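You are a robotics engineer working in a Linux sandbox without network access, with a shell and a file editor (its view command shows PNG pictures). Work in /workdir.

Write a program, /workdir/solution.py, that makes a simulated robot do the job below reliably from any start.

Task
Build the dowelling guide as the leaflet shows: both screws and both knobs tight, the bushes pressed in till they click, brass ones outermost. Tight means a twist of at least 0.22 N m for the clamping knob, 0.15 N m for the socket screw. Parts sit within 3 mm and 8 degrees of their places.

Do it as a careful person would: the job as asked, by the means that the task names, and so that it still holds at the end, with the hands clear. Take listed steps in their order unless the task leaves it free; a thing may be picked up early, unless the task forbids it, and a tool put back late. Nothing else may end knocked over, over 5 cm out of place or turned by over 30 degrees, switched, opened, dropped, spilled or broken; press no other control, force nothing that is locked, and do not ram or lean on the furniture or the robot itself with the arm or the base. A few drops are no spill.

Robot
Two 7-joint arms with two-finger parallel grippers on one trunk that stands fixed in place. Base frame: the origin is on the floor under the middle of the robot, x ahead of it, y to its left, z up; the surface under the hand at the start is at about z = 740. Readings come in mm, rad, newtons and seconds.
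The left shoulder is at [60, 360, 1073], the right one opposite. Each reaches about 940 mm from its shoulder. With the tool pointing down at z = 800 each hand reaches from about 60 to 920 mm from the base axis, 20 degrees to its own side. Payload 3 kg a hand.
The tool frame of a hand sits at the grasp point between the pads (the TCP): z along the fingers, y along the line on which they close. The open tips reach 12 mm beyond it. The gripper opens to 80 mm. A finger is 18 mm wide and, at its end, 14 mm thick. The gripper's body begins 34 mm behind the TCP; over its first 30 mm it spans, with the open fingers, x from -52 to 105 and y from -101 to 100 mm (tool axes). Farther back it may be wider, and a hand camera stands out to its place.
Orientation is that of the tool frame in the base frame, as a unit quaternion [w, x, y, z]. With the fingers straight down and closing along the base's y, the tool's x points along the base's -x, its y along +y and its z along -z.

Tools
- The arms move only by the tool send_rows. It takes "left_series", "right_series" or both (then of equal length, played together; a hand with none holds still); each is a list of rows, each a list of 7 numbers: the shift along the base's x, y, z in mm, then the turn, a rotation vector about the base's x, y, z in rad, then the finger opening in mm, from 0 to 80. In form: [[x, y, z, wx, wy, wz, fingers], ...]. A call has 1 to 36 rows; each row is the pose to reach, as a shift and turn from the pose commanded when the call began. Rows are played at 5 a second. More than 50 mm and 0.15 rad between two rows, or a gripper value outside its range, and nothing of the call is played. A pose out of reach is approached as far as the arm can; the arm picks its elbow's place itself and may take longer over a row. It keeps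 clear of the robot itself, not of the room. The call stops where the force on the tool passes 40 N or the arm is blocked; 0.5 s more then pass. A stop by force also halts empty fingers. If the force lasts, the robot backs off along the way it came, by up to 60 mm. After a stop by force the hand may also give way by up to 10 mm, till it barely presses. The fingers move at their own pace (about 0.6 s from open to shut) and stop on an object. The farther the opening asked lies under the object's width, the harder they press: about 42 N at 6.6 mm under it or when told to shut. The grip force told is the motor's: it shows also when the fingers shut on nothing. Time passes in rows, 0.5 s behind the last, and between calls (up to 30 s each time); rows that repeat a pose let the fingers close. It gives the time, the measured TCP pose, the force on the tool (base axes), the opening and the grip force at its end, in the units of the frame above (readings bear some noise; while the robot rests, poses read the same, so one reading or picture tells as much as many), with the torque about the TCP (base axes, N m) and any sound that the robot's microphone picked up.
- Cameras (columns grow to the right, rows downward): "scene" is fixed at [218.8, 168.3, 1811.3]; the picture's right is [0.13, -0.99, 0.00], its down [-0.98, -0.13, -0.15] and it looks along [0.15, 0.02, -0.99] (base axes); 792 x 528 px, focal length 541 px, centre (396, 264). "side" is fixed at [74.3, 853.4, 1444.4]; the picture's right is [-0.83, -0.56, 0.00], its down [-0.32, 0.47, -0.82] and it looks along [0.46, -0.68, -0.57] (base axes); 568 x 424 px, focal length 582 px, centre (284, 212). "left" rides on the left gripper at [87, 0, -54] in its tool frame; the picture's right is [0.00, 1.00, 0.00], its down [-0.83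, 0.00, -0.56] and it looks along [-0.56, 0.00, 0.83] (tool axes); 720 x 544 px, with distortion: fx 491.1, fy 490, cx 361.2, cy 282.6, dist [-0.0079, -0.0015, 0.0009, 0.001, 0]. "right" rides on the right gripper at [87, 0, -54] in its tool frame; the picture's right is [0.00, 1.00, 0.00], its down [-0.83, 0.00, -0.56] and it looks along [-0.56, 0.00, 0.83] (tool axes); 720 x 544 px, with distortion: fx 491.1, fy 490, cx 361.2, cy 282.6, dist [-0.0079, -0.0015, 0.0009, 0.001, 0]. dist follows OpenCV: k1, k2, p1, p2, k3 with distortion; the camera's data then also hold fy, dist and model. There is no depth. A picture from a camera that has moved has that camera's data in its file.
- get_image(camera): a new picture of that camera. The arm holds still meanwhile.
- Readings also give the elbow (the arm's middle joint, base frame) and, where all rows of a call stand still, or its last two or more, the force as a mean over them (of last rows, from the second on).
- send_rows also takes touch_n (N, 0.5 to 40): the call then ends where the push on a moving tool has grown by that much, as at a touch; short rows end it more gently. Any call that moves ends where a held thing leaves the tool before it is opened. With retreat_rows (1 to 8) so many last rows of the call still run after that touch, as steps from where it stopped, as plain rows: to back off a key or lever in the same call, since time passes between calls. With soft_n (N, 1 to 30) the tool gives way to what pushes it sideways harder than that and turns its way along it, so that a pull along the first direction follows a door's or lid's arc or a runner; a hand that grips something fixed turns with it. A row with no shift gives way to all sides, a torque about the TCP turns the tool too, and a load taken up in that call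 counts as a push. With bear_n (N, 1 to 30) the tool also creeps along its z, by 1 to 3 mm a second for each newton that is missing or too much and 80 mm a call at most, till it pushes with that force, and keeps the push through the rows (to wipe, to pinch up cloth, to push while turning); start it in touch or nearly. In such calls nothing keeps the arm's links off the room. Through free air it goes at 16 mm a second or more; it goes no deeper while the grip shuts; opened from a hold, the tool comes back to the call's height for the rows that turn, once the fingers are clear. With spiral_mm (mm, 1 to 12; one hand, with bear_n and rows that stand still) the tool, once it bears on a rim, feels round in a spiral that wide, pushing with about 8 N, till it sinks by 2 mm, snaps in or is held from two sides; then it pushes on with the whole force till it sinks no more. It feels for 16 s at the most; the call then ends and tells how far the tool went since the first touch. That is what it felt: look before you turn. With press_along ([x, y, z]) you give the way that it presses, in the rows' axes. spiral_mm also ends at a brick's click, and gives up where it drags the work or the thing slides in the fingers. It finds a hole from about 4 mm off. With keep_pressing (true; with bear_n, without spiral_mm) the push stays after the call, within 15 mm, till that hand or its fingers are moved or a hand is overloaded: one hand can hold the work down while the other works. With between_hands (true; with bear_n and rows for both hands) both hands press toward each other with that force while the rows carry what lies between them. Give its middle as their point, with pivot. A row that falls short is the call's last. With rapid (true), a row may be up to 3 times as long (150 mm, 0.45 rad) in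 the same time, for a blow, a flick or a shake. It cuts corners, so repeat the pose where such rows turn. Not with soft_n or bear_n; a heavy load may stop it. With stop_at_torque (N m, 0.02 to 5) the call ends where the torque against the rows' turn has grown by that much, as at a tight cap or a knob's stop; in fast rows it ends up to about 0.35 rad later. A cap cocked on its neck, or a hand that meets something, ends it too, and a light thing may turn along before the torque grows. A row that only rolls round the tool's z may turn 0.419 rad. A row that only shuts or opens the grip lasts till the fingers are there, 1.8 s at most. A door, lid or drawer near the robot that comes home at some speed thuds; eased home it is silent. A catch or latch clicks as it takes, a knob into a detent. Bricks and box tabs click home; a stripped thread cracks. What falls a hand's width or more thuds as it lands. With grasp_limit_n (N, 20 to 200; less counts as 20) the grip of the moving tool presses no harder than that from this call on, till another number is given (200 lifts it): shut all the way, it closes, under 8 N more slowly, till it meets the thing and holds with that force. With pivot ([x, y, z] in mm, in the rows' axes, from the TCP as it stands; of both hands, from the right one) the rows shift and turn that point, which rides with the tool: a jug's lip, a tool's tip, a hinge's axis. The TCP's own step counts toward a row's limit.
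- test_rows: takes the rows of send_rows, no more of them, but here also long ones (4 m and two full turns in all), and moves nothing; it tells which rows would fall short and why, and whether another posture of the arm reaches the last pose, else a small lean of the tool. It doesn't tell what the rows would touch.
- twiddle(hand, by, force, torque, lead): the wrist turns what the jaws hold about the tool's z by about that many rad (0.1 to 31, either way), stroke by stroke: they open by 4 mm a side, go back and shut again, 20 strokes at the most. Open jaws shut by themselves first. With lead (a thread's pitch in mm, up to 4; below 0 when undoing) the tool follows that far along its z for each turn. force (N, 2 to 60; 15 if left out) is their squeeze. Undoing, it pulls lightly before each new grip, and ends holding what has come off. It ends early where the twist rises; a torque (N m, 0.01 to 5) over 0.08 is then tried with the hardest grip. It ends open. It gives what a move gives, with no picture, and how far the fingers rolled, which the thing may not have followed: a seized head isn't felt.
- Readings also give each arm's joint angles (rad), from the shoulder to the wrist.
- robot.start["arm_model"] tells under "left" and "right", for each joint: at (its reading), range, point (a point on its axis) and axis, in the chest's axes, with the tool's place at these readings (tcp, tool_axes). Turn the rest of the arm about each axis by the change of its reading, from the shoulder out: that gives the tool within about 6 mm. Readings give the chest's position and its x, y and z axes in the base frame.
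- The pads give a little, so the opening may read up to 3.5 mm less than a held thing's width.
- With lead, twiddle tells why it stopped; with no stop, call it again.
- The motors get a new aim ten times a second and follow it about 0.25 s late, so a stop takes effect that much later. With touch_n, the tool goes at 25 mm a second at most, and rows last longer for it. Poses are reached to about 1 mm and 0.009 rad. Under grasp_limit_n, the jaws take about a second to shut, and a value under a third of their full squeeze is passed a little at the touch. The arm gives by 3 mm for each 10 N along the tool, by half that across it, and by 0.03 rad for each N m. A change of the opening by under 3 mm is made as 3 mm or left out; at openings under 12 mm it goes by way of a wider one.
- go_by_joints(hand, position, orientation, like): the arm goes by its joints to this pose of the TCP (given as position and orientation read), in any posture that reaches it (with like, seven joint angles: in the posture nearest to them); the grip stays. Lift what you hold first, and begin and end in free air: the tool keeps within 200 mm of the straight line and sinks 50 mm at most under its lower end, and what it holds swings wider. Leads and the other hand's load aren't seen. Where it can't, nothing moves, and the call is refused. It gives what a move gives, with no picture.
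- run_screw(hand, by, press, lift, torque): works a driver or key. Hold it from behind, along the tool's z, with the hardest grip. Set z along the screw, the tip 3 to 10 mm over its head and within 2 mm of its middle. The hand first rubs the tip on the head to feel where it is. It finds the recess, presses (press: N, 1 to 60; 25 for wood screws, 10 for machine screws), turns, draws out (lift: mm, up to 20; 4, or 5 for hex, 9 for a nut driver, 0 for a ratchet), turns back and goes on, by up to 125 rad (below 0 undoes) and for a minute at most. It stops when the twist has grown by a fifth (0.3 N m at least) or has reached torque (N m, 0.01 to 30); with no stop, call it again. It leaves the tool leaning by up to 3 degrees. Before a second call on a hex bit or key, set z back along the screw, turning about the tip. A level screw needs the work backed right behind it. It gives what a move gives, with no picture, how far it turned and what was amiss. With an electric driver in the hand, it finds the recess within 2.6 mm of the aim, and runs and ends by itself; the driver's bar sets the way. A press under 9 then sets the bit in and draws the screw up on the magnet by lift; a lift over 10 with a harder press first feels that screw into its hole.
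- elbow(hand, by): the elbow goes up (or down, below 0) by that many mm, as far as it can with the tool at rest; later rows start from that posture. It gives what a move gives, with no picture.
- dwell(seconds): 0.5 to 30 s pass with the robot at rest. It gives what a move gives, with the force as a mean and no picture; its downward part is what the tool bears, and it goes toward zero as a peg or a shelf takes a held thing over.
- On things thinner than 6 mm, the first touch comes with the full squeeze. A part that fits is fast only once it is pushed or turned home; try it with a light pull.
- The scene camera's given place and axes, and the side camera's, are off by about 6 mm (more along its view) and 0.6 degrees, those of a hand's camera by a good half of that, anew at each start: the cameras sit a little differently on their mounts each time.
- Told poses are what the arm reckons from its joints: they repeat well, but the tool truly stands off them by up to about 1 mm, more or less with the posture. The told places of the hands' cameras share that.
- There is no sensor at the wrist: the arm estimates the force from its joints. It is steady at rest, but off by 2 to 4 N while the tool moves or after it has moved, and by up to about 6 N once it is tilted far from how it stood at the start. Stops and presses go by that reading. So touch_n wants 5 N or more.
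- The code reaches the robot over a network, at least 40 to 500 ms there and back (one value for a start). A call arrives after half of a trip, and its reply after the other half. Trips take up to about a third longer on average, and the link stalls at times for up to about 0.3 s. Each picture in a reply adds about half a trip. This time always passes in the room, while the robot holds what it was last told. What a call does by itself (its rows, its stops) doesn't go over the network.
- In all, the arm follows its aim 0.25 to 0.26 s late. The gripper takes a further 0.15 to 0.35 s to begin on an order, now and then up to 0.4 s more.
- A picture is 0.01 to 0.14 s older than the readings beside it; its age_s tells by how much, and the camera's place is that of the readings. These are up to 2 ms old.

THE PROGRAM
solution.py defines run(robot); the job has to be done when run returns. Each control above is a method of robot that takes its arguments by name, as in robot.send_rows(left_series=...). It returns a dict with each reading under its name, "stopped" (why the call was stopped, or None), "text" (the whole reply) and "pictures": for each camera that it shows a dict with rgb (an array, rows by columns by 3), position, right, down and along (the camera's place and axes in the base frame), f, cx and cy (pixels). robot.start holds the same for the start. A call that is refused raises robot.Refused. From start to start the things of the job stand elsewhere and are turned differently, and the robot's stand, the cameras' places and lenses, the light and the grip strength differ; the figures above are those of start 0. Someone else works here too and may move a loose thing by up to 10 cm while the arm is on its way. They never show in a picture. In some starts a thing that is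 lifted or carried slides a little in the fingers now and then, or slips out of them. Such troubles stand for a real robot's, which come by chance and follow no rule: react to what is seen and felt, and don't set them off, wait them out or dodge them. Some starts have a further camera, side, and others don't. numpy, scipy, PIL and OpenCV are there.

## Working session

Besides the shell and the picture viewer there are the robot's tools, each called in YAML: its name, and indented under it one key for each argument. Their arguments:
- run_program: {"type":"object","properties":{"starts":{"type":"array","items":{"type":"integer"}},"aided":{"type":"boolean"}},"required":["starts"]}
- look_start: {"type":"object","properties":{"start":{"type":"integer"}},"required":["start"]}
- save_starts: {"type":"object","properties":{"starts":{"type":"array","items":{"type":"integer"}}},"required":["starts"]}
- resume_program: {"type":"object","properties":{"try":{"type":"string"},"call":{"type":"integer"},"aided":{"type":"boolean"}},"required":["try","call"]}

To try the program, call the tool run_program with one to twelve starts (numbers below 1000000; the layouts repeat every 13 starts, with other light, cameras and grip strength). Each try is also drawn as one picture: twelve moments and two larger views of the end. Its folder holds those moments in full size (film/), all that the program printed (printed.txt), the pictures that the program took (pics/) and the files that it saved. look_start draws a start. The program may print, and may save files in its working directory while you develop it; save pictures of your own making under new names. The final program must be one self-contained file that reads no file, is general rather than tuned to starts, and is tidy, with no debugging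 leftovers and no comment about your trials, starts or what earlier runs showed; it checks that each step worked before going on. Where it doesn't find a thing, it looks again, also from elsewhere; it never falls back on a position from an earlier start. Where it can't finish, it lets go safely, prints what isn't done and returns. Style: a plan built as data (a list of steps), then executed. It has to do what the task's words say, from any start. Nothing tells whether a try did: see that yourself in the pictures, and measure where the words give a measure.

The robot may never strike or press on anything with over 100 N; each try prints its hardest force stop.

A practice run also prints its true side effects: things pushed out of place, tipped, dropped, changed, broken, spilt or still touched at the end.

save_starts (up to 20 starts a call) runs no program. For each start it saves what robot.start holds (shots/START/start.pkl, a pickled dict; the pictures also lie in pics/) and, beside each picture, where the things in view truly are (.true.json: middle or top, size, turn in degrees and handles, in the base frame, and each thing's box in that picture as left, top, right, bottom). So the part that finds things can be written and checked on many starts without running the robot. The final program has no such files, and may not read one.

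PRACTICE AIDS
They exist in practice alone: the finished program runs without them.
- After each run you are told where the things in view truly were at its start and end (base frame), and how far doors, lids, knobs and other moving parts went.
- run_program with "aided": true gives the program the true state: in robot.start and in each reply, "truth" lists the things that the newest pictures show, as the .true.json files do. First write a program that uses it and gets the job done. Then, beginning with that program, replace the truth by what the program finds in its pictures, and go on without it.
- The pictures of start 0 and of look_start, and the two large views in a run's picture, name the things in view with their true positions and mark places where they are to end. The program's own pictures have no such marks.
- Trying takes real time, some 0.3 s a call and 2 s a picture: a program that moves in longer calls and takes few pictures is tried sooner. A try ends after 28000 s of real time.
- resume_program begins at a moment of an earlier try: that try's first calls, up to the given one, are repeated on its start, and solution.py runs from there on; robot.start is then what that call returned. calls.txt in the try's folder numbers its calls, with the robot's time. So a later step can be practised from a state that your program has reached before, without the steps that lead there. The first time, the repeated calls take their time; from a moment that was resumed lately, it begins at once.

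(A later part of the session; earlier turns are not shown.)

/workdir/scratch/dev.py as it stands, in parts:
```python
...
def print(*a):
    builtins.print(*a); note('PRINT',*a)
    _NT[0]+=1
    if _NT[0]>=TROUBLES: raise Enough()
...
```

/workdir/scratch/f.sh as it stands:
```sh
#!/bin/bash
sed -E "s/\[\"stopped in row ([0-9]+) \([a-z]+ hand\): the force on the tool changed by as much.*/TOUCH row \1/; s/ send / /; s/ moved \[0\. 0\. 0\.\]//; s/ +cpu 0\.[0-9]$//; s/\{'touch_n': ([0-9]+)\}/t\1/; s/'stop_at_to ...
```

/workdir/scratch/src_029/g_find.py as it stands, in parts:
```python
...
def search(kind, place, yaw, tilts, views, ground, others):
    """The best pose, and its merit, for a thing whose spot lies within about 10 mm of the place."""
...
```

run_program:
  starts: [66,68,69,70,74,75,71,77]
  aided: true

```text
start 66: the program ran to its end; ended at 1677 s after 1035 calls; force stops 4, the hardest at 45 N; side effects: none; picture: runs/031_start66/film.png
truly, at the start (base frame, mm): dowelling guide base middle [539.0, 47.0, 788.0], turned -79.0 degrees; aluminium stop bar middle [670.0, 105.0, 752.0], turned -92.0 degrees; blue guide plate middle [432.0, 65.0, 757.0], turned -90.0 degrees; spacer block middle [329.0, 210.0, 763.0], turned 40.0 degrees; wide washer middle [542.0, 250.0, 767.0], turned -90.0 degrees; spacer block middle [319.0, -166.0, 761.0], turned 107.0 degrees; wide washer middle [598.0, 250.0, 767.0], turned -90.0 degrees; clamping knob middle [474.0, 245.0, 765.0], turned -98.0 degrees; socket screw middle [295.0, -80.0, 746.0], turned -61.0 degrees; clamping knob middle [366.0, 40.0, 765.0], turned -173.0 degrees; socket screw middle [522.0, -92.0, 757.0], turned -108.0 degrees; brass bush middle [448.0, -149.0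, 762.0], turned -112.0 degrees; steel bush middle [313.0, 298.0, 753.0], turned -65.0 degrees; steel bush middle [283.0, 143.0, 750.0], turned 68.0 degrees; brass bush middle [647.0, -38.0, 762.0], turned -90.0 degrees; pale filler stick middle [416.0, 407.0, 765.0], turned 90.0 degrees
truly, at the end (base frame, mm): dowelling guide base middle [539.0, 50.0, 788.0], turned -80.0 degrees; aluminium stop bar middle [567.0, 54.0, 784.0], turned -80.0 degrees; blue guide plate middle [519.0, 47.0, 805.0], turned -80.0 degrees; spacer block middle [505.0, 132.0, 789.0], turned 10.0 degrees; wide washer middle [505.0, 132.0, 811.0], turned 170.0 degrees; spacer block middle [534.0, -38.0, 789.0], turned 100.0 degrees; wide washer middle [534.0, -39.0, 811.0], turned 176.0 degrees; clamping knob middle [505.0, 131.0, 825.0], turned 115.0 degrees; socket screw middle [559.0, 100.0, 785.0], turned -86.0 degrees; clamping knob middle [534.0, -38.0, 825.0], turned 99.0 degrees; socket screw middle [575.0, 9.0, 785.0], turned -118.0 degrees; brass bush middle [510.0, 100.0, 810.0], turned -72.0 degrees; steel bush middle [516.0, 64.0, 810.0], turned -43.0 degrees; steel bush middle [522.0, 29.0, 810.0], turned 89.0 degrees; brass bush middle [528.0, -7.0, 810.0], turned -36.0 degrees; cork rubbing block middle [422.0, 473.0, 758.0], turned -82.0 degrees
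tighten a knob: the knob does not go down its thread
The dowelling guide is built.
last step 23 calls 1035 sim 1677.0 real 3353 cpu 132

start 68: the program ran to its end; ended at 1921 s after 975 calls; force stops 4, the hardest at 46 N; side effects: none; picture: runs/031_start68/film.png
truly, at the start (base frame, mm): dowelling guide base middle [481.0, 115.0, 788.0], turned -90.0 degrees; aluminium stop bar middle [575.0, 115.0, 761.0], turned -90.0 degrees; blue guide plate middle [382.0, 115.0, 757.0], turned -90.0 degrees; spacer block middle [269.0, 324.0, 761.0], turned 65.0 degrees; wide washer middle [492.0, 300.0, 767.0], turned -90.0 degrees; spacer block middle [310.0, -50.0, 763.0], turned -85.0 degrees; wide washer middle [548.0, 300.0, 767.0], turned -90.0 degrees; clamping knob middle [365.0, 260.0, 765.0], turned 94.0 degrees; socket screw middle [643.0, 145.0, 745.0], turned 52.0 degrees; clamping knob middle [646.0, -1.0, 755.0], turned -103.0 degrees; socket screw middle [262.0, 143.0, 748.0], turned -54.0 degrees; brass bush middle [581.0, 230.0, 762.0], turned -57.0 degrees; steel bush middle [265.0, -58.0, 753.0], turned 127.0 degrees; steel bush middle [239.0, 11.0, 750.0], turned 15.0 degrees; brass bush middle [263.0, 184.0, 753.0], turned -29.0 degrees; t-handle hex key middle [582.0, -75.0, 810.0], turned -90.0 degrees
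truly, at the end (base frame, mm): dowelling guide base middle [484.0, 116.0, 788.0], turned -90.0 degrees; aluminium stop bar middle [512.0, 116.0, 784.0], turned -90.0 degrees; blue guide plate middle [464.0, 116.0, 805.0], turned -90.0 degrees; spacer block middle [464.0, 201.0, 789.0], turned 0.0 degrees; wide washer middle [465.0, 202.0, 811.0], turned -100.0 degrees; spacer block middle [463.0, 30.0, 789.0], turned 0.0 degrees; wide washer middle [464.0, 30.0, 811.0], turned -179.0 degrees; clamping knob middle [464.0, 202.0, 825.0], turned 95.0 degrees; socket screw middle [512.0, 69.0, 785.0], turned 130.0 degrees; clamping knob middle [463.0, 30.0, 825.0], turned -36.0 degrees; socket screw middle [512.0, 161.0, 785.0], turned 128.0 degrees; brass bush middle [464.0, 62.0, 810.0], turned -113.0 degrees; steel bush middle [464.0, 134.0, 810.0], turned 127.0 degrees; steel bush middle [464.0, 98.0, 810.0], turned 60.0 degrees; brass bush middle [464.0, 170.0, 810.0], turned -36.0 degrees; pale filler stick middle [366.0, 457.0, 765.0], turned 90.0 degrees
press a brass bush in: the brass bush slipped out of the right hand
The dowelling guide is built.
last step 23 calls 975 sim 1921.2 real 3260 cpu 147

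start 69: the program ran to its end; ended at 1971 s after 1146 calls; force stops 0; side effects: none; picture: runs/031_start69/film.png
truly, at the start (base frame, mm): dowelling guide base middle [531.0, -85.0, 788.0], turned -90.0 degrees; aluminium stop bar middle [641.0, -48.0, 761.0], turned 54.0 degrees; blue guide plate middle [432.0, -85.0, 757.0], turned -90.0 degrees; spacer block middle [341.0, 48.0, 763.0], turned 158.0 degrees; wide washer middle [542.0, 100.0, 767.0], turned -90.0 degrees; spacer block middle [359.0, -190.0, 763.0], turned -10.0 degrees; wide washer middle [598.0, 100.0, 767.0], turned -90.0 degrees; clamping knob middle [405.0, 146.0, 765.0], turned 76.0 degrees; socket screw middle [672.0, -143.0, 748.0], turned -99.0 degrees; clamping knob middle [342.0, -247.0, 765.0], turned -117.0 degrees; socket screw middle [542.0, -231.0, 757.0], turned -30.0 degrees; brass bush middle [604.0, 51.0, 762.0], turned -111.0 degrees; steel bush middle [290.0, -77.0, 750.0], turned -14.0 degrees; steel bush middle [334.0, -147.0, 762.0], turned -95.0 degrees; brass bush middle [665.0, -208.0, 753.0], turned -107.0 degrees; t-handle hex key middle [632.0, -275.0, 810.0], turned -90.0 degrees
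truly, at the end (base frame, mm): dowelling guide base middle [534.0, -84.0, 788.0], turned -92.0 degrees; aluminium stop bar middle [562.0, -85.0, 784.0], turned 88.0 degrees; blue guide plate middle [514.0, -83.0, 805.0], turned -92.0 degrees; spacer block middle [518.0, 2.0, 789.0], turned 178.0 degrees; wide washer middle [518.0, 3.0, 811.0], turned 124.0 degrees; spacer block middle [512.0, -169.0, 789.0], turned -2.0 degrees; wide washer middle [511.0, -169.0, 811.0], turned -145.0 degrees; clamping knob middle [517.0, 3.0, 825.0], turned 68.0 degrees; socket screw middle [561.0, -131.0, 785.0], turned -112.0 degrees; clamping knob middle [511.0, -169.0, 825.0], turned -154.0 degrees; socket screw middle [564.0, -39.0, 785.0], turned -106.0 degrees; brass bush middle [606.0, 52.0, 762.0], turned -110.0 degrees; steel bush middle [290.0, -77.0, 750.0], turned -14.0 degrees; steel bush middle [337.0, -148.0, 762.0], turned -95.0 degrees; brass bush middle [512.0, -137.0, 811.0], turned -23.0 degrees; dark filler stick middle [416.0, 207.0, 765.0], turned 90.0 degrees
tighten a knob: the knob does not go down its thread
tighten a knob: the knob does not go down its thread
press a brass bush in: there is no room to press the brass bush in
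press a brass bush in: there is no room to press the brass bush in
press a brass bush in: there is no room to press the brass bush in
press a brass bush in: there is no room to press the brass bush in
press a brass bush in: there is no room to press the brass bush in
press a brass bush in: there is no room to press the brass bush in
press a brass bush in: there is no room to press the brass bush in
last step 18 calls 1146 sim 1970.6 real 3603 cpu 161

start 70: the program ran to its end; ended at 1576 s after 1087 calls; force stops 0; side effects: none; picture: runs/031_start70/film.png
truly, at the start (base frame, mm): dowelling guide base middle [531.0, 65.0, 788.0], turned -90.0 degrees; aluminium stop bar middle [643.0, 112.0, 761.0], turned -71.0 degrees; blue guide plate middle [432.0, 65.0, 757.0], turned -90.0 degrees; spacer block middle [313.0, 188.0, 758.0], turned 134.0 degrees; wide washer middle [542.0, 250.0, 767.0], turned -90.0 degrees; spacer block middle [299.0, 126.0, 753.0], turned 14.0 degrees; wide washer middle [598.0, 250.0, 767.0], turned -90.0 degrees; clamping knob middle [415.0, 299.0, 765.0], turned 45.0 degrees; socket screw middle [460.0, -170.0, 757.0], turned -179.0 degrees; clamping knob middle [447.0, -92.0, 765.0], turned 100.0 degrees; socket screw middle [611.0, -44.0, 757.0], turned -11.0 degrees; brass bush middle [284.0, 61.0, 750.0], turned -109.0 degrees; steel bush middle [338.0, -18.0, 762.0], turned 13.0 degrees; steel bush middle [460.0, 199.0, 762.0], turned 98.0 degrees; brass bush middle [673.0, 2.0, 753.0], turned -97.0 degrees; t-handle hex key middle [632.0, -125.0, 810.0], turned -90.0 degrees
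truly, at the end (base frame, mm): dowelling guide base middle [531.0, 62.0, 788.0], turned -91.0 degrees; aluminium stop bar middle [558.0, 61.0, 784.0], turned -91.0 degrees; blue guide plate middle [511.0, 62.0, 805.0], turned -91.0 degrees; spacer block middle [512.0, 148.0, 789.0], turned -91.0 degrees; wide washer middle [512.0, 148.0, 811.0], turned 173.0 degrees; spacer block middle [510.0, -24.0, 789.0], turned -91.0 degrees; wide washer middle [510.0, -24.0, 811.0], turned -167.0 degrees; clamping knob middle [511.0, 148.0, 825.0], turned -52.0 degrees; socket screw middle [558.0, 16.0, 785.0], turned -128.0 degrees; clamping knob middle [510.0, -24.0, 825.0], turned 26.0 degrees; socket screw middle [559.0, 108.0, 785.0], turned -70.0 degrees; brass bush middle [284.0, 61.0, 750.0], turned -109.0 degrees; steel bush middle [339.0, -18.0, 762.0], turned 13.0 degrees; steel bush middle [461.0, 199.0, 762.0], turned 98.0 degrees; brass bush middle [510.0, 8.0, 811.0], turned -23.0 degrees; dark filler stick middle [416.0, 357.0, 765.0], turned 90.0 degrees
tighten a knob: the knob does not go down its thread
press a brass bush in: there is no room to press the brass bush in
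press a brass bush in: there is no room to press the brass bush in
press a brass bush in: there is no room to press the brass bush in
press a brass bush in: there is no room to press the brass bush in
press a brass bush in: there is no room to press the brass bush in
press a brass bush in: there is no room to press the brass bush in
press a brass bush in: there is no room to press the brass bush in
press a brass bush in: there is no room to press the brass bush in
last step 18 calls 1087 sim 1576.4 real 2942 cpu 111

start 74: the program ran to its end; ended at 1552 s after 1024 calls; force stops 0; side effects: none; picture: runs/031_start74/film.png
truly, at the start (base frame, mm): dowelling guide base middle [581.0, -35.0, 788.0], turned -90.0 degrees; aluminium stop bar middle [675.0, -35.0, 761.0], turned -90.0 degrees; blue guide plate middle [482.0, -35.0, 757.0], turned -90.0 degrees; spacer block middle [418.0, 78.0, 763.0], turned 122.0 degrees; wide washer middle [592.0, 150.0, 767.0], turned -90.0 degrees; spacer block middle [409.0, -234.0, 763.0], turned -174.0 degrees; wide washer middle [648.0, 150.0, 767.0], turned -90.0 degrees; clamping knob middle [519.0, 116.0, 765.0], turned -163.0 degrees; socket screw middle [594.0, -271.0, 757.0], turned -124.0 degrees; clamping knob middle [411.0, -8.0, 765.0], turned -41.0 degrees; socket screw middle [481.0, -243.0, 757.0], turned 33.0 degrees; brass bush middle [697.0, 63.0, 762.0], turned -21.0 degrees; steel bush middle [647.0, 101.0, 762.0], turned 150.0 degrees; steel bush middle [436.0, -169.0, 762.0], turned -126.0 degrees; brass bush middle [763.0, -90.0, 750.0], turned 158.0 degrees; t-handle hex key middle [682.0, -225.0, 810.0], turned -90.0 degrees
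truly, at the end (base frame, mm): dowelling guide base middle [583.0, -34.0, 788.0], turned -90.0 degrees; aluminium stop bar middle [611.0, -34.0, 784.0], turned -90.0 degrees; blue guide plate middle [563.0, -34.0, 805.0], turned -90.0 degrees; spacer block middle [563.0, 52.0, 789.0], turned 89.0 degrees; wide washer middle [563.0, 52.0, 811.0], turned -159.0 degrees; spacer block middle [562.0, -120.0, 789.0], turned 180.0 degrees; wide washer middle [563.0, -120.0, 811.0], turned -147.0 degrees; clamping knob middle [563.0, 52.0, 825.0], turned 150.0 degrees; socket screw middle [611.0, 12.0, 785.0], turned 100.0 degrees; clamping knob middle [563.0, -120.0, 825.0], turned -88.0 degrees; socket screw middle [611.0, -80.0, 785.0], turned -156.0 degrees; brass bush middle [563.0, -88.0, 811.0], turned -34.0 degrees; steel bush middle [648.0, 101.0, 762.0], turned 150.0 degrees; steel bush middle [437.0, -169.0, 762.0], turned -127.0 degrees; brass bush middle [763.0, -90.0, 750.0], turned 158.0 degrees; dark filler stick middle [466.0, 257.0, 765.0], turned 90.0 degrees
put the guide plate on the studs: the left hand did not get to its place: it stays off its aim
put the guide plate on the studs: the guide plate slipped out of the right hand
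tighten a knob: the knob does not go down its thread
press a brass bush in: there is no room to press the brass bush in
press a brass bush in: there is no room to press the brass bush in
press a brass bush in: there is no room to press the brass bush in
press a brass bush in: there is no room to press the brass bush in
press a brass bush in: there is no room to press the brass bush in
press a brass bush in: there is no room to press the brass bush in
last step 18 calls 1024 sim 1552.2 real 2978 cpu 93

start 75: the program ran to its end; ended at 2029 s after 1166 calls; force stops 0; side effects: none; picture: runs/031_start75/film.png
truly, at the start (base frame, mm): 
truly, at the end (base frame, mm): dowelling guide base middle [528.0, 18.0, 788.0], turned -99.0 degrees; aluminium stop bar middle [556.0, 13.0, 784.0], turned -99.0 degrees; blue guide plate middle [508.0, 21.0, 805.0], turned -100.0 degrees; spacer block middle [522.0, 106.0, 789.0], turned -10.0 degrees; wide washer middle [522.0, 106.0, 811.0], turned 150.0 degrees; spacer block middle [494.0, -63.0, 789.0], turned -99.0 degrees; wide washer middle [495.0, -64.0, 811.0], turned -156.0 degrees; clamping knob middle [522.0, 106.0, 825.0], turned 141.0 degrees; socket screw middle [563.0, 59.0, 785.0], turned -62.0 degrees; clamping knob middle [494.0, -64.0, 825.0], turned -36.0 degrees; socket screw middle [548.0, -32.0, 785.0], turned 147.0 degrees; brass bush middle [499.0, -32.0, 811.0], turned -165.0 degrees; steel bush middle [373.0, -118.0, 762.0], turned 153.0 degrees; steel bush middle [418.0, -120.0, 762.0], turned -154.0 degrees; brass bush middle [682.0, 62.0, 749.0], turned -2.0 degrees; cork rubbing block middle [422.0, 423.0, 758.0], turned -82.0 degrees
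press a brass bush in: there is no room to press the brass bush in
press a brass bush in: there is no room to press the brass bush in
press a brass bush in: there is no room to press the brass bush in
press a brass bush in: there is no room to press the brass bush in
press a brass bush in: there is no room to press the brass bush in
press a brass bush in: there is no room to press the brass bush in
press a brass bush in: there is no room to press the brass bush in
press a brass bush in: there is no room to press the brass bush in
Not done: press a brass bush in; press a steel bush in; press a steel bush in; press a brass bush in; take the hands away
last step 20 calls 1166 sim 2028.6 real 3521 cpu 216

start 71: the program ran to its end; ended at 1984 s after 1132 calls; force stops 3, the hardest at 44 N; side effects: none; picture: runs/031_start71/film.png
truly, at the start (base frame, mm): dowelling guide base middle [531.0, -35.0, 788.0], turned -90.0 degrees; aluminium stop bar middle [625.0, -35.0, 761.0], turned -90.0 degrees; blue guide plate middle [432.0, -35.0, 757.0], turned -90.0 degrees; spacer block middle [308.0, 103.0, 754.0], turned -94.0 degrees; wide washer middle [542.0, 150.0, 767.0], turned -90.0 degrees; spacer block middle [425.0, -209.0, 763.0], turned 33.0 degrees; wide washer middle [598.0, 150.0, 767.0], turned -90.0 degrees; clamping knob middle [315.0, 183.0, 756.0], turned 82.0 degrees; socket screw middle [540.0, -191.0, 757.0], turned 179.0 degrees; clamping knob middle [312.0, -114.0, 756.0], turned -88.0 degrees; socket screw middle [618.0, -146.0, 757.0], turned 92.0 degrees; brass bush middle [375.0, 170.0, 762.0], turned 78.0 degrees; steel bush middle [339.0, -2.0, 762.0], turned 79.0 degrees; steel bush middle [356.0, -43.0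, 762.0], turned -90.0 degrees; brass bush middle [500.0, -172.0, 762.0], turned -55.0 degrees; t-handle hex key middle [632.0, -225.0, 810.0], turned -90.0 degrees
truly, at the end (base frame, mm): dowelling guide base middle [534.0, -32.0, 788.0], turned -91.0 degrees; aluminium stop bar middle [562.0, -33.0, 784.0], turned -91.0 degrees; blue guide plate middle [514.0, -32.0, 805.0], turned -92.0 degrees; spacer block middle [516.0, 54.0, 789.0], turned 179.0 degrees; wide washer middle [516.0, 54.0, 811.0], turned 126.0 degrees; spacer block middle [511.0, -118.0, 789.0], turned 89.0 degrees; wide washer middle [511.0, -119.0, 811.0], turned -147.0 degrees; clamping knob middle [516.0, 54.0, 825.0], turned 85.0 degrees; socket screw middle [560.0, -79.0, 785.0], turned 64.0 degrees; clamping knob middle [511.0, -118.0, 825.0], turned -152.0 degrees; socket screw middle [563.0, 13.0, 785.0], turned -116.0 degrees; brass bush middle [515.0, 22.0, 811.0], turned 64.0 degrees; steel bush middle [514.0, -14.0, 810.0], turned 2.0 degrees; steel bush middle [513.0, -50.0, 810.0], turned -100.0 degrees; brass bush middle [512.0, -86.0, 810.0], turned -68.0 degrees; cork rubbing block middle [422.0, 373.0, 758.0], turned -82.0 degrees
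press a brass bush in: there is no room to press the brass bush in
press a brass bush in: there is no room to press the brass bush in
press a brass bush in: there is no room to press the brass bush in
press a brass bush in: there is no room to press the brass bush in
press a brass bush in: there is no room to press the brass bush in
press a brass bush in: there is no room to press the brass bush in
press a brass bush in: there is no room to press the brass bush in
press a brass bush in: there is no room to press the brass bush in
Not done: press a brass bush in; take the hands away
last step 23 calls 1132 sim 1984.3 real 3568 cpu 132

start 77: the program ran to its end; ended at 1772 s after 1065 calls; force stops 0; side effects: none; picture: runs/031_start77/film.png
truly, at the start (base frame, mm): dowelling guide base middle [581.0, -85.0, 788.0], turned -90.0 degrees; aluminium stop bar middle [675.0, -85.0, 761.0], turned -90.0 degrees; blue guide plate middle [482.0, -85.0, 757.0], turned -90.0 degrees; spacer block middle [384.0, 49.0, 763.0], turned 113.0 degrees; wide washer middle [592.0, 100.0, 767.0], turned -90.0 degrees; spacer block middle [408.0, -279.0, 763.0], turned -110.0 degrees; wide washer middle [648.0, 100.0, 767.0], turned -90.0 degrees; clamping knob middle [475.0, 157.0, 765.0], turned -124.0 degrees; socket screw middle [370.0, -161.0, 753.0], turned 165.0 degrees; clamping knob middle [492.0, -303.0, 765.0], turned -86.0 degrees; socket screw middle [436.0, -141.0, 757.0], turned -131.0 degrees; brass bush middle [392.0, -88.0, 762.0], turned 0.0 degrees; steel bush middle [674.0, -183.0, 762.0], turned -124.0 degrees; steel bush middle [356.0, -281.0, 753.0], turned -103.0 degrees; brass bush middle [430.0, 30.0, 762.0], turned -21.0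 degrees; t-handle hex key middle [682.0, -275.0, 810.0], turned -90.0 degrees
truly, at the end (base frame, mm): dowelling guide base middle [580.0, -86.0, 788.0], turned -92.0 degrees; aluminium stop bar middle [608.0, -87.0, 784.0], turned -92.0 degrees; blue guide plate middle [560.0, -86.0, 805.0], turned -92.0 degrees; spacer block middle [563.0, 0.0, 789.0], turned 178.0 degrees; wide washer middle [563.0, 0.0, 811.0], turned 155.0 degrees; spacer block middle [557.0, -171.0, 789.0], turned -92.0 degrees; wide washer middle [557.0, -171.0, 811.0], turned -153.0 degrees; clamping knob middle [563.0, 1.0, 825.0], turned -148.0 degrees; socket screw middle [609.0, -41.0, 785.0], turned 54.0 degrees; clamping knob middle [557.0, -171.0, 825.0], turned -97.0 degrees; socket screw middle [606.0, -133.0, 785.0], turned -139.0 degrees; brass bush middle [393.0, -88.0, 762.0], turned 0.0 degrees; steel bush middle [675.0, -183.0, 762.0], turned -124.0 degrees; steel bush middle [356.0, -281.0, 753.0], turned -103.0 degrees; brass bush middle [562.0, -31.0, 811.0], turned -23.0 degrees; dark filler stick middle [466.0, 207.0, 765.0], turned 90.0 degrees
put the guide plate on the studs: the guide plate slipped out of the left hand
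set a knob on its stud: the knob does not sit in the fingers as it should
tighten a knob: the knob does not go down its thread
press a brass bush in: there is no room to press the brass bush in
press a brass bush in: there is no room to press the brass bush in
press a brass bush in: there is no room to press the brass bush in
press a brass bush in: there is no room to press the brass bush in
press a brass bush in: there is no room to press the brass bush in
press a brass bush in: there is no room to press the brass bush in
last step 18 calls 1065 sim 1771.6 real 3369 cpu 124
```

```bash
cd /workdir && for s in 68 71; do echo "=== $s"; awk '/^STEP 18/{p=1} p' runs/031_start$s/trace.txt | grep -E "STEP|PRINT|heard|stopped|touch_n|SPIRAL|bear_n|plan_put c|hand_over c|refit True.*bush" | scratch/f.sh 175 | awk '!s[$0]++' | head -70; done
```

```text
=== 68
STEP 18 press a brass bush in call 771 t 1565.0 real 2764
refit True brass bush [581.6 231.1 761.9] yaw -0.6 tilt 0.0 err[-0.4  0.1 -0.1] yaw -57.0 tilt 0 moved [0.8 0.6 0. ] [0.86]
   #778 1581.1 l 8 t7 p[582.3, 230.6, 775.7] F[1.3, 0.2, -1.4] T0.06 w32.7 
plan_put cost 0.9 left p[462.9  62.1 824.4] lean 0 yaw -90 held[-0.1 -0.1 23.4] psi 0 w 19 o 31
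   #788 1595.9 l 5 t7 p[463.7, 62.1, 825.2] F[-0.3, 2.1, 0.4] T0.08 w17.8 TOUCH row 5
   #789 1597.1 l 2 t7 p[463.7, 61.9, 825.0] F[0.4, 2.5, 6.2] T0.1 w17.8 
refit True brass bush [463.3  61.6 809.9] yaw -60.6 tilt 0.0 err[ 0.3 -0.4 -1.1] yaw -113.0 tilt 0 moved [ 0.3 -0.5  0. ] [0.94]
   #798 1613.6 r 5 t7 p[463.3, 62.4, 833.4] F[0.9, -1.2, 1.2] T0.08 w0.0 TOUCH row 5
   #799 1615.0 r 2 t7 p[463.1, 62.6, 833.4] F[0.6, -1.0, 1.3] T0.17 w0.0 TOUCH row 2
   #800 1617.8 r 12  p[464.4, 62.6, 832.1] F[0.6, 0.2, -0.2] T0.03 w5.7 ['heard: snap', 'stopped in row 11 (right hand): the force on the tool passed its limit at 45 N (the re
refit True brass bush [462.8  61.8 809.9] yaw -60.3 tilt 0.0 err[-0.2 -0.2 -0.1] yaw -113.0 tilt 0 moved [ 0.1 -0.2  0. ] [1.12]
STEP 19 press a steel bush in call 804 t 1622.9 real 2870
refit True steel bush [239.2  10.8 748.6] yaw 26.8 tilt 179.7 err[ 0.2 -0.2 -1.4] yaw 15.0 tilt 180 moved [-0.1 -0.   0. ] [0.92]
   #821 1662.8 r 8 t7 p[239.7, 12.4, 762.5] F[-1.2, -1.0, 0.2] T0.17 w25.9 
   #833 1685.4 l 7 t7 p[432.7, 25.9, 974.5] F[-2.3, -0.2, 1.0] T-0.09 w30.8 
hand_over cost 18.2 left p[432.5  26.3 974. ] lean 94 yaw -42 held[ 0.  0. 24.] psi 0 w 19.8 o 29.8  [0.9, 0.9]
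plan_put cost 1.1 left p[462.6  97.7 824.6] lean 0 yaw -45 held[-0.4 -0.1 23.6] psi 0 w 20 o 32
   #846 1706.5 l 5 t7 p[464.0, 97.6, 825.1] F[0.8, 0.8, 2.1] T0.08 w18.4 TOUCH row 5
   #847 1707.8 l 2 t7 p[464.0, 97.4, 825.0] F[1.4, 1.3, 2.1] T0.07 w18.4 TOUCH row 2
refit True steel bush [463.8  97.8 809.9] yaw 44.8 tilt 0.0 err[-0.2 -0.2 -1.1] yaw 60.0 tilt 0 moved [ 0.8 -0.4  0. ] [0.89]
   #853 1716.5 l 4 t7 p[463.7, 97.6, 833.7] F[0.2, 0.5, 1.3] T0.08 w0.0 TOUCH row 4
   #854 1717.8 l 2 t7 p[463.9, 97.4, 833.7] F[0.0, 0.9, 1.0] T0.03 w0.0 TOUCH row 2
   #855 1720.6 l 12  p[465.2, 97.4, 832.5] F[0.6, 0.5, 2.9] T-0.06 w10.0 ['heard: snap', 'stopped in row 10 (left hand): the force on the tool passed its limit at 46 N (the re
refit True steel bush [463.4  98.6 809.9] yaw 44.6 tilt 0.0 err[ 0.4  0.6 -0.1] yaw 60.0 tilt 0 moved [0.1 0.4 0. ] [0.77, 0.77]
STEP 20 press a steel bush in call 859 t 1725.4 real 3018
refit True steel bush [264.8 -57.2 752.9] yaw 0.5 tilt 0.0 err[-0.2  0.8 -0.1] yaw 127.0 tilt 0 moved [-0.5  0.1  0. ] [0.96]
   #864 1737.7 l 7 t7 p[266.3, -58.7, 768.6] F[0.7, -0.1, 1.9] T0.02 w32.1 
plan_put cost 2.5 left p[463.6 132.7 826.4] lean 8 yaw -75 held[ 0.1 -1.5 25.4] psi 8 w 19 o 31
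   #874 1752.0 l 5 t7 p[464.6, 132.4, 833.3] F[0.1, 1.4, 0.7] T0.08 w17.8 TOUCH row 3
   #875 1753.7 l 4 t7 p[464.3, 132.5, 826.7] F[-0.1, 1.7, 2.6] T0.05 w17.8 TOUCH row 4
refit True steel bush [464.  133.4 809.9] yaw -0.4 tilt 0.0 err[-0.  -0.6 -1.1] yaw 127.0 tilt 0 moved [ 0.5 -0.6  0. ] [0.72, 0.72]
   #881 1761.7 l 4 t7 p[464.5, 133.4, 832.8] F[1.6, 2.5, 0.8] T-0.04 w0.0 ['heard: snap', "stopped in row 4 (left hand): the force on the tool changed by as much as was asked
   #882 1763.1 l 2 t7 p[464.6, 133.3, 832.4] F[2.2, 2.7, 0.8] T0.0 w0.0 TOUCH row 2
   #883 1765.7 l 12  p[464.5, 132.5, 832.5] F[0.6, -0.9, 1.6] T0.1 w0.0 ['stopped in row 9 (left hand): the force on the tool passed its limit at 44 N (the readings are from a
refit True steel bush [463.7 134.4 809.9] yaw -0.6 tilt 0.0 err[-0.3  0.4 -0.1] yaw 127.0 tilt 0 moved [0.  0.3 0. ] [0.78, 0.77]
STEP 21 press a brass bush in call 887 t 1770.4 real 3095
refit True brass bush [262.8 183.8 752.9] yaw -1.5 tilt 0.0 err[-0.2 -0.2 -0.1] yaw -29.0 tilt 0 moved [-0.  -0.7 -0. ] [0.87]
   #894 1786.2 r 7 t7 p[261.7, 184.4, 766.5] F[1.4, -0.3, 2.0] T0.06 w31.6 
   #896 1789.3 r 7  p[261.3, 184.1, 792.1] F[0.3, -1.8, -2.5] T0.13 w0.0 ['stopped in row 5 (right hand): the held thing left the tool
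PRINT press a brass bush in: the brass bush slipped out of the right hand
refit True brass bush [261.9 183.5 752.9] yaw 1.0 tilt 0.0 err[-0.1 -0.5 -0.1] yaw -36.0 tilt 0 moved [ 0.1 -0.6  0. ] [0.88]
   #947 1875.1 r 8 t7 p[261.5, 183.7, 766.6] F[1.5, -0.6, 1.5] T0.19 w32.9 
plan_put cost 2.8 right p[464.3 170.2 824.5] lean 2 yaw 90 held[ 0.6  0.1 23.5] psi 2 w 20 o 32
   #957 1889.2 r 5 t7 p[464.1, 170.0, 825.2] F[0.0, -0.3, 0.9] T0.06 w18.9 TOUCH row 5
   #958 1890.6 r 2 t7 p[464.1, 170.0, 825.2] F[-0.2, -1.2, 0.7] T0.15 w18.9 TOUCH row 2
refit True brass bush [464.  170.8 809.9] yaw -0.5 tilt 0.0 err[ 0.   0.8 -1.1] yaw -36.0 tilt 0 moved [0.3 1.1 0. ] [0.92]
   #967 1908.0 l 4 t7 p[464.7, 169.4, 832.9] F[-0.1, 1.0, 2.9] T0.09 w0.0 ['heard: snap', "stopped in row 4 (left hand): the force on the tool changed by as much as was asked
   #968 1909.3 l 2 t7 p[464.9, 169.3, 832.5] F[-0.2, 1.3, 1.7] T0.06 w0.0 TOUCH row 2
   #969 1911.9 l 12  p[465.2, 169.3, 832.5] F[-0.7, 0.1, 6.6] T0.07 w0.3 ['stopped in row 9 (left hand): the force on the tool passed its limit at 46 N (the readings are from 
refit True brass bush [464.  170.  809.9] yaw -0.2 tilt 0.0 err[-0.   0.  -0.1] yaw -36.0 tilt 0 moved [-0. -0.  0.] [1.02]
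STEP 22 take the hands away call 973 t 1916.6 real 3257
PRINT The dowelling guide is built.
=== 71
STEP 18 press a brass bush in call 778 t 1461.9 real 2891
refit True brass bush [450.1 133.6 761.9] yaw -120.3 tilt 0.0 err[ 0.1 -1.4 -0.1] yaw -81.0 tilt 0 moved [ 1.8 -0.9  0. ] [0.85]
   #783 1473.2 r 7 t7 p[449.4, 133.1, 776.7] F[0.7, 0.2, -0.1] T-0.03 w31.5 
plan_put cost 0.9 right p[511.2 -86.6 825.9] lean 1 yaw 88 held[-0.1  0.3 24.9] psi 1 w 20 o 32
   #793 1486.9 r 5 t7 p[511.8, -87.8, 825.9] F[1.0, 0.9, -1.4] T0.05 w17.8 TOUCH row 5
   #794 1488.2 r 2 t7 p[512.0, -87.5, 825.8] F[1.0, 1.5, 0.0] T0.21 w17.8 TOUCH row 2
refit True brass bush [511.8 -85.2 809.9] yaw -121.9 tilt 0.0 err[-0.2  0.8 -1.1] yaw -70.0 tilt 0 moved [0.4 1.1 0. ] [1.04]
   #800 1495.7 r 5 t7 p[510.1, -86.6, 833.6] F[1.2, 1.2, -0.2] T0.11 w0.0 TOUCH row 5
   #801 1497.0 r 2 t7 p[510.2, -86.7, 833.6] F[0.4, 1.0, -0.3] T-0.13 w0.0 TOUCH row 2
   #802 1499.5 r 12  p[510.9, -86.7, 832.3] F[-0.3, 1.8, 1.1] T0.02 w10.1 ['heard: snap', 'stopped in row 9 (right hand): the force on the tool passed its limit at 44 N (the r
refit True brass bush [511.5 -86.6 809.9] yaw -121.1 tilt 0.0 err[-0.5 -0.6 -0.1] yaw -68.0 tilt 0 moved [ 0.1 -0.3  0. ] [1.04]
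STEP 19 press a steel bush in call 806 t 1504.3 real 2979
refit True steel bush [356.7 -42.4 761.9] yaw 1.5 tilt 0.0 err[-0.3  0.6 -0.1] yaw -90.0 tilt 0 moved [ 1.3  0.5 -0. ] [0.78, 0.78]
   #814 1527.1 l 8 t7 p[357.9, -41.9, 775.8] F[-1.4, 0.1, 1.4] T0.09 w31.5 
plan_put cost 1.4 left p[512.5 -50.6 824.6] lean 1 yaw -122 held[ 0.1 -0.2 23.6] psi 1 w 19 o 31
   #824 1540.4 l 5 t7 p[513.2, -49.4, 825.0] F[-2.2, -0.1, 1.8] T0.04 w17.8 TOUCH row 5
   #825 1541.8 l 2 t7 p[513.3, -49.5, 825.0] F[-2.0, -0.1, 1.8] T0.05 w17.8 TOUCH row 2
refit True steel bush [512.8 -50.3 809.9] yaw -16.6 tilt 0.0 err[-0.2 -0.3 -1.1] yaw -98.0 tilt 0 moved [ 0.  -0.6  0. ] [0.77, 0.76]
   #833 1556.8 r 5 t7 p[512.2, -49.8, 833.5] F[0.7, 2.6, 0.4] T-0.01 w0.0 TOUCH row 5
   #834 1558.0 r 2 t7 p[512.2, -49.8, 833.5] F[-0.9, 2.1, 1.4] T0.06 w0.0 TOUCH row 2
   #835 1561.0 r 12  p[513.9, -48.7, 832.4] F[-0.3, 1.3, 2.0] T0.0 w10.1 ['heard: snap', 'stopped in row 11 (right hand): the force on the tool passed its limit at 43 N (the r
refit True steel bush [512.6 -50.7 809.9] yaw -16.9 tilt 0.0 err[-0.4 -0.7 -0.1] yaw -100.0 tilt 0 moved [-0.  -0.1  0. ] [0.8, 0.8]
STEP 20 press a steel bush in call 839 t 1565.6 real 3092
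refit True steel bush [339.4  -1.2 761.9] yaw 0.7 tilt 0.0 err[-0.6  0.8 -0.1] yaw 79.0 tilt 0 moved [ 1.1  0.7 -0. ] [0.9]
   #846 1585.8 l 7 t7 p[341.1, -1.1, 777.1] F[-0.4, 0.0, 1.2] T0.24 w30.8 
plan_put cost 2.7 left p[513.  -14.9 826.1] lean 7 yaw -137 held[ 0.2 -0.7 25.1] psi 7 w 20 o 32
   #856 1600.8 l 5 t7 p[514.3, -13.5, 825.9] F[-0.6, -0.1, 2.0] T0.06 w18.9 TOUCH row 5
   #857 1602.2 l 2 t7 p[514.4, -13.6, 825.9] F[-1.2, 0.0, 1.5] T0.05 w18.9 TOUCH row 2
refit True steel bush [513.5 -13.8 809.9] yaw -76.9 tilt 0.0 err[-0.5  0.2 -1.1] yaw 2.0 tilt 0 moved [-0.3 -0.1  0. ] [0.74, 0.74]
   #865 1617.2 r 4 t7 p[513.6, -14.0, 832.9] F[-0.8, 1.6, -0.6] T-0.07 w0.0 ['heard: snap', "stopped in row 4 (right hand): the force on the tool changed by as much as was ask
   #866 1618.4 r 2 t7 p[514.0, -13.9, 832.2] F[0.1, 1.1, 0.6] T-0.12 w0.0 TOUCH row 2
   #867 1621.1 r 12  p[515.0, -12.9, 832.3] F[-1.0, 1.5, 2.6] T0.0 w0.3 ['stopped in row 10 (right hand): the force on the tool passed its limit at 43 N (the readings are from
refit True steel bush [513.8 -14.6 809.9] yaw -77.1 tilt 0.0 err[-0.2 -0.6 -0.1] yaw 2.0 tilt 0 moved [ 0.  -0.2  0. ] [0.74, 0.74]
STEP 21 press a brass bush in call 871 t 1625.9 real 3180
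refit True brass bush [376.3 169.5 761.9] yaw -1.6 tilt 0.0 err[ 0.3 -0.5 -0.1] yaw 78.0 tilt 0 moved [ 2.2 -0.6  0. ] [0.87]
   #876 1636.2 r 8 t7 p[375.7, 169.1, 775.7] F[0.1, 1.8, 0.0] T0.13 w31.8 
plan_put cost 1.4 right p[515.6  22.  824.8] lean 2 yaw 88 held[ 0.6  0.6 23.8] psi 2 w 19 o 31
   #886 1649.8 r 5 t7 p[514.7, 21.7, 825.5] F[1.8, 2.7, 0.6] T-0.06 w17.8 TOUCH row 5
   #887 1651.0 r 2 t7 p[515.3, 21.6, 825.2] F[0.3, 2.5, 6.5] T-0.17 w17.8 
refit True brass bush [514.9  22.1 809.9] yaw -16.5 tilt 0.0 err[-0.1  0.1 -1.1] yaw 64.0 tilt 0 moved [-0.   0.3  0. ] [0.95]
PRINT press a brass bush in: there is no room to press the brass bush in
STEP 22 put down what the hands hold call 1130 t 1976.9 real 3564
STEP 23 take the hands away call 1130 t 1976.9 real 3564
PRINT Not done: press a brass bush in; take the hands away
```

```bash
cd /workdir && for s in 66 69 70 74 77; do echo "=== $s"; awk '/^STEP 15/{p=1} /^STEP 18/{p=0} p' runs/031_start$s/trace.txt | grep -E "STEP 1[57]|thread_left [0-9-]|stop_at|PRINT| [lr] 3  p" | scratch/f.sh 130 | python3 -c "
import sys,re
out=''
for l in sys.stdin:
    m=re.search(r' [lr] (\d+) (\S*) ?(?:0.2\})? ?p\[.*?, .*?, (.*?)\] F\[.*?, .*?, (.*?)\] T(\S+)(.*)',l)
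    if m and float(m[3])<850:
        if 'sat' in l: out+=' S%s'%(('!'+re.search(r'row (\d+)',l)[1]) if 'TORQUE' in l else m[1])
        else: out+=' %s'%(m[5] if float(m[4])>8 else '(F%s)'%m[4])
    elif not m: print(out) if out else 0; out=''; print(l[:60].rstrip())
print(out)
"; done
```

```text
=== 66
STEP 15 tighten a knob call 496 t 874.5 real 1420
thread_left 6.52 knob [503.7 130.8 831.5] yaw -50.9 tilt 0.0
 S!3 (F2.3) S!2 (F0.6) S13 S13 S!13 S!3 S!3 (F-0.2) S13 S!3 (F0.4) S13 S!3 (F0.2) S!3 (F0.7) S13 S!7 S8 0.15 -0.04 0.0 0.01 0.01 -0.03 -0.03 0.03 -0.03 0.04 -0.1 0.06 0.13 0.07 0.11 0.06 -0.04 0.07 0.02 0.03 0.04 0.07 0.09 0.19 (F1.0) -0.04 -0.12 0.13 -0.11 0.02 -0.15 0.28 0.1 0.08 -0.01 -0.04 0.03 0.08 -0.18 -0.03 -0.12 -0.04 0.01 0.18 0.11 -0.16 0.08 -0.05 -0.03 (F0.9) 0.03 0.2 -0.01 -0.08 0.19 0.02 0.0 -0.06 0.19 0.27 0.68 (F0.4)
thread_left -0.28 knob [503.2 132.8 824.7] yaw -65.4 tilt 0.
 (F0.6)
STEP 17 tighten a knob call 654 t 1115.9 real 2104
thread_left 7.00 knob [533.2 -36.4 832. ] yaw 9.4 tilt 0.0 e
 S!2 (F0.1) S!3 (F0.4) S!3 (F-0.9) S!5 S!5 S13 S!3 (F-0.7) S!3 (F0.3) S!4 S!3 (F0.0) S13 S!3 (F-1.1) S!4 S13 S!2 (F-0.1) S!2 (F0.4) S!3 (F-1.5) S13 S!3 (F0.3) S!5 (F-0.6)
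PRINT tighten a knob: the knob does not go down its thread
thread_left 2.83 knob [533.1 -37.2 827.8] yaw 168.7 tilt 0.0
 S13 S!3 (F-0.1) S!3 S!3 (F-0.1) S!3 (F-0.3) S!3 (F0.0) S!3 (F-1.0) S!3 (F-1.0) S!3 (F-1.2) S!2 S13 0.13 0.16 0.13 0.17 0.18 0.14 0.1 0.21 0.37 0.12 0.21 0.23 0.14 0.22 0.18 0.22 0.16 0.2 0.38 0.09 0.27 0.21 0.36 0.0 (F0.1) 0.07 0.08 0.22 0.15 0.23 0.28 0.23 0.08 0.05 0.23 0.21 0.18 0.23 0.07 0.2 0.27 0.18 0.37 0.22 0.68 0.76 (F-0.5)
thread_left 0.07 knob [532.7 -37.7 825.1] yaw -21.1 tilt 0.0

=== 69
STEP 15 tighten a knob call 501 t 995.1 real 1570
thread_left 7.16 knob [516.    2.8 832.1] yaw 58.0 tilt 0.0
 S!3 (F-1.4) S!8 S!4 S!4 (F-2.3) S!4 S!3 (F-1.1) S!3 (F-0.4) S!7 S!3 (F1.1) S!3 (F-0.2) S!3 (F-0.4) S!3 (F-0.8) S!3 (F-0.2) S!4 (F-1.7) S13 S13 S13 S13 S!3 (F-3.2) S13
PRINT tighten a knob: the knob does not go down its thread
thread_left 1.31 knob [515.4   2.4 826.3] yaw 130.7 tilt 0.0
 S!3 (F0.4) S!3 (F-1.6) S!2 (F-1.2) S10 0.19 0.15 0.28 0.39 0.23 0.21 0.15 0.22 0.19 0.25 0.15 0.17 0.16 0.23 0.24 0.38 0.22 -0.02 0.21 0.18 0.09 0.3 0.24 0.1 (F-1.5) 0.28 0.21 0.19 0.28 0.22 0.05 0.18 0.13 0.13 0.28 0.14 0.13 0.2 0.24 0.26 0.14 0.1 0.25 0.15 0.08 0.23 0.16 0.28 0.33 (F-1.3) 0.17 0.58 0.59 0.73 (F2.8)
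thread_left -0.49 knob [515.2   1.5 824.5] yaw 8.8 tilt 0.0
 (F-2.8)
STEP 17 tighten a knob call 729 t 1359.2 real 2449
thread_left 6.92 knob [ 511.4 -169.9  831.9] yaw 58.0 tilt 0
 S!6 S!9 S!3 (F-1.4) S!5 S!2 (F-1.4) S!3 (F-2.7) S!3 (F-3.3) S!3 (F-1.8) S13 S13 S13 S!3 (F-1.5) S13 S!3 (F-0.2) S!3 (F-1.4) S!3 (F-0.8) S13 S!4 S!3 (F-1.4) S!3 (F-1.8)
PRINT tighten a knob: the knob does not go down its thread
thread_left 1.55 knob [ 510.9 -169.   826.5] yaw -172.3 tilt
 S!3 (F1.0) S!3 (F-0.6) S!3 (F-0.9) S13 -0.12 -0.08 -0.07 -0.11 -0.05 -0.15 -0.08 -0.13 -0.04 -0.1 -0.13 -0.08 -0.06 -0.03 0.02 -0.04 0.0 -0.06 -0.16 -0.21 -0.16 -0.21 -0.09 -0.16 (F0.3) -0.09 -0.15 -0.1 -0.12 -0.08 -0.11 -0.06 -0.05 -0.14 -0.17 -0.16 -0.09 -0.03 -0.13 0.02 0.13 0.25 0.64 (F-1.8)
thread_left 0.12 knob [ 511.2 -168.7  825.1] yaw 26.0 tilt 0

=== 70
STEP 15 tighten a knob call 473 t 792.5 real 1271
thread_left 7.44 knob [509.3 149.7 832.4] yaw 0.5 tilt 0.0 e
 S!4 (F-0.1) S13 S!10 S13 S!5 S13 S13 S!2 (F0.7) S!5 (F1.8) S13 S!4 S!7 S!3 (F-0.6) S!3 (F-0.7) S13 -0.05 0.01 -0.04 0.02 -0.04 -0.02 -0.08 0.0 0.16 0.04 0.13 -0.03 0.07 0.04 0.03 -0.01 0.07 0.07 0.03 -0.03 0.12 0.01 0.05 0.07 (F0.6) 0.07 0.1 -0.05 -0.02 -0.05 0.01 0.05 0.03 0.04 0.21 0.42 0.55 0.82 (F2.8)
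thread_left -0.09 knob [510.2 149.7 824.9] yaw -51.7 tilt 0.
 (F0.2)
STEP 17 tighten a knob call 604 t 987.3 real 1797
thread_left 7.06 knob [510.  -21.8 832.1] yaw -0.3 tilt 0.0
 S!3 (F-1.4) S!3 (F-1.8) S!3 S!3 (F0.3) S!3 (F-1.8) S!4 (F-0.3) S!3 (F-2.1) S!3 S!3 (F-1.9) S!3 (F-1.0) S13 S13 S!3 (F-1.5) S!3 (F-1.3) S!3 (F-0.2) S13 S!3 S!3 (F-0.5) S13 S!3 (F-1.2)
PRINT tighten a knob: the knob does not go down its thread
thread_left 3.02 knob [510.  -22.3 828. ] yaw -149.0 tilt 0.
 S13 S13 S!2 (F-0.7) S!3 (F-1.5) S!3 (F-2.2) S!3 (F-0.9) S!3 (F-0.9) S10 0.0 -0.01 0.03 0.06 -0.06 -0.02 0.04 0.0 0.07 -0.01 0.04 0.02 0.1 -0.01 -0.07 -0.1 0.01 0.02 0.1 -0.11 -0.05 -0.02 0.04 0.03 (F-0.8) 0.0 0.11 -0.01 0.03 -0.03 0.05 -0.03 0.04 -0.04 0.03 -0.01 0.01 0.08 -0.11 -0.03 -0.1 0.1 0.19 0.48 0.63 (F-1.7)
thread_left -0.19 knob [508.8 -23.4 824.8] yaw 26.9 tilt 0.0

=== 74
STEP 15 tighten a knob call 502 t 820.1 real 1314
thread_left 6.65 knob [562.2  50.5 831.6] yaw -0.1 tilt 0.0
 S!3 (F0.1) S!2 (F-0.8) S!3 (F-0.7) S!3 (F-0.4) S!3 (F-0.3) S!6 S!3 (F-0.6) S!3 (F-1.4) S!3 (F-0.7) S13 S13 S!4 S!3 (F0.2) S13 S!3 (F-0.1) S!3 (F-0.8) S!3 (F-0.5) S13 S13 S!3 (F0.1)
PRINT tighten a knob: the knob does not go down its thread
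thread_left 1.86 knob [561.   50.5 826.9] yaw 30.6 tilt 0.0
 S13 S7 -0.22 -0.06 -0.25 -0.15 -0.24 -0.07 -0.29 -0.05 -0.24 -0.15 -0.19 -0.18 -0.13 -0.15 -0.04 -0.16 -0.06 -0.02 -0.16 -0.11 0.04 0.04 -0.19 -0.18 (F-1.5) -0.13 -0.21 -0.14 -0.17 -0.08 0.02 -0.11 -0.06 -0.28 -0.13 -0.18 -0.14 -0.26 -0.2 -0.01 -0.01 -0.03 -0.13 -0.13 -0.08 -0.22 -0.12 -0.05 -0.17 (F-0.8) -0.06 -0.23 0.05 0.14 0.24 0.53 (F-0.1)
thread_left -0.63 knob [561.3  51.  824.4] yaw -30.5 tilt 0.
 (F-0.7)
STEP 17 tighten a knob call 720 t 1135.8 real 2089
thread_left 7.12 knob [ 560.8 -120.8  832.1] yaw -0.9 tilt 0
 S13 S!3 (F1.3) S13 S13 S13 S!3 (F1.9) S!3 (F2.0) S!3 (F2.4) S!2 (F2.3) S13 S!2 (F1.4) S!3 (F3.5) S13 S13 S10 -0.04 -0.15 -0.16 -0.18 -0.18 -0.06 0.0 0.0 0.01 0.03 0.0 -0.03 -0.02 -0.05 -0.1 -0.02 0.0 -0.12 -0.1 -0.12 -0.11 -0.11 0.04 -0.01 (F2.9) -0.01 -0.04 0.04 0.05 -0.06 -0.07 -0.03 -0.08 -0.03 0.11 0.39 0.39 (F1.5)
thread_left -0.44 knob [ 562.6 -120.1  824.6] yaw 91.8 tilt

=== 77
STEP 15 tighten a knob call 474 t 872.5 real 1446
thread_left 6.85 knob [560.2   1.1 831.8] yaw 58.8 tilt 0.0
 S!3 (F-0.5) S!3 (F0.1) S13 S!3 (F-0.4) S13 S13 S!4 (F0.2) S!4 S13 S!3 (F-0.3) S!3 (F-0.1) S!3 (F0.5) S13 S13 S!3 (F1.1) S13 -0.14 -0.12 -0.12 -0.11 -0.08 -0.1 -0.08 -0.22 -0.09 -0.08 -0.12 -0.17 0.0 -0.1 -0.06 -0.11 -0.09 -0.08 -0.12 -0.06 -0.18 -0.1 0.02 0.11 (F0.0) -0.03 -0.02 -0.12 -0.04 -0.15 -0.1 -0.09 -0.05 -0.21 -0.16 -0.1 -0.17 -0.12 -0.14 0.01 -0.1 -0.04 -0.18 -0.08 0.14 0.34 0.33 (F-0.6)
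thread_left -0.42 knob [561.1   1.4 824.6] yaw -148.2 tilt 0
 (F0.3)
PRINT set a knob on its stud: the knob does not sit in the f
 (F0.2)
STEP 17 tighten a knob call 682 t 1213.4 real 2240
thread_left 7.09 knob [ 555.9 -170.   832.1] yaw 58.5 tilt 0
 S!5 S!3 (F0.7) S!2 (F-0.4) S!3 (F-0.4) S!3 (F-0.7) S!3 (F0.3) S13 S!3 (F-0.5) S13 S!2 (F0.9) S!3 (F0.3) S!2 (F0.3) S!3 S!7 S13 S!2 (F-1.2) S!11 S13 S13 S!8
PRINT tighten a knob: the knob does not go down its thread
thread_left 1.18 knob [ 556.  -170.7  826.2] yaw 41.2 tilt 0
 S!2 (F1.1) S!7 -0.06 0.05 -0.04 0.03 0.03 0.13 -0.05 -0.05 0.05 -0.04 -0.06 0.01 0.13 0.04 0.06 0.02 0.08 -0.02 -0.03 -0.02 0.0 0.1 0.03 0.06 (F0.2) 0.0 0.07 -0.01 0.0 0.04 0.13 -0.01 0.02 0.11 0.03 0.0 0.08 0.16 0.12 0.24 0.4 0.48 0.87 (F0.7)
thread_left -0.73 knob [ 555.3 -170.5  824.3] yaw 23.4 tilt
```

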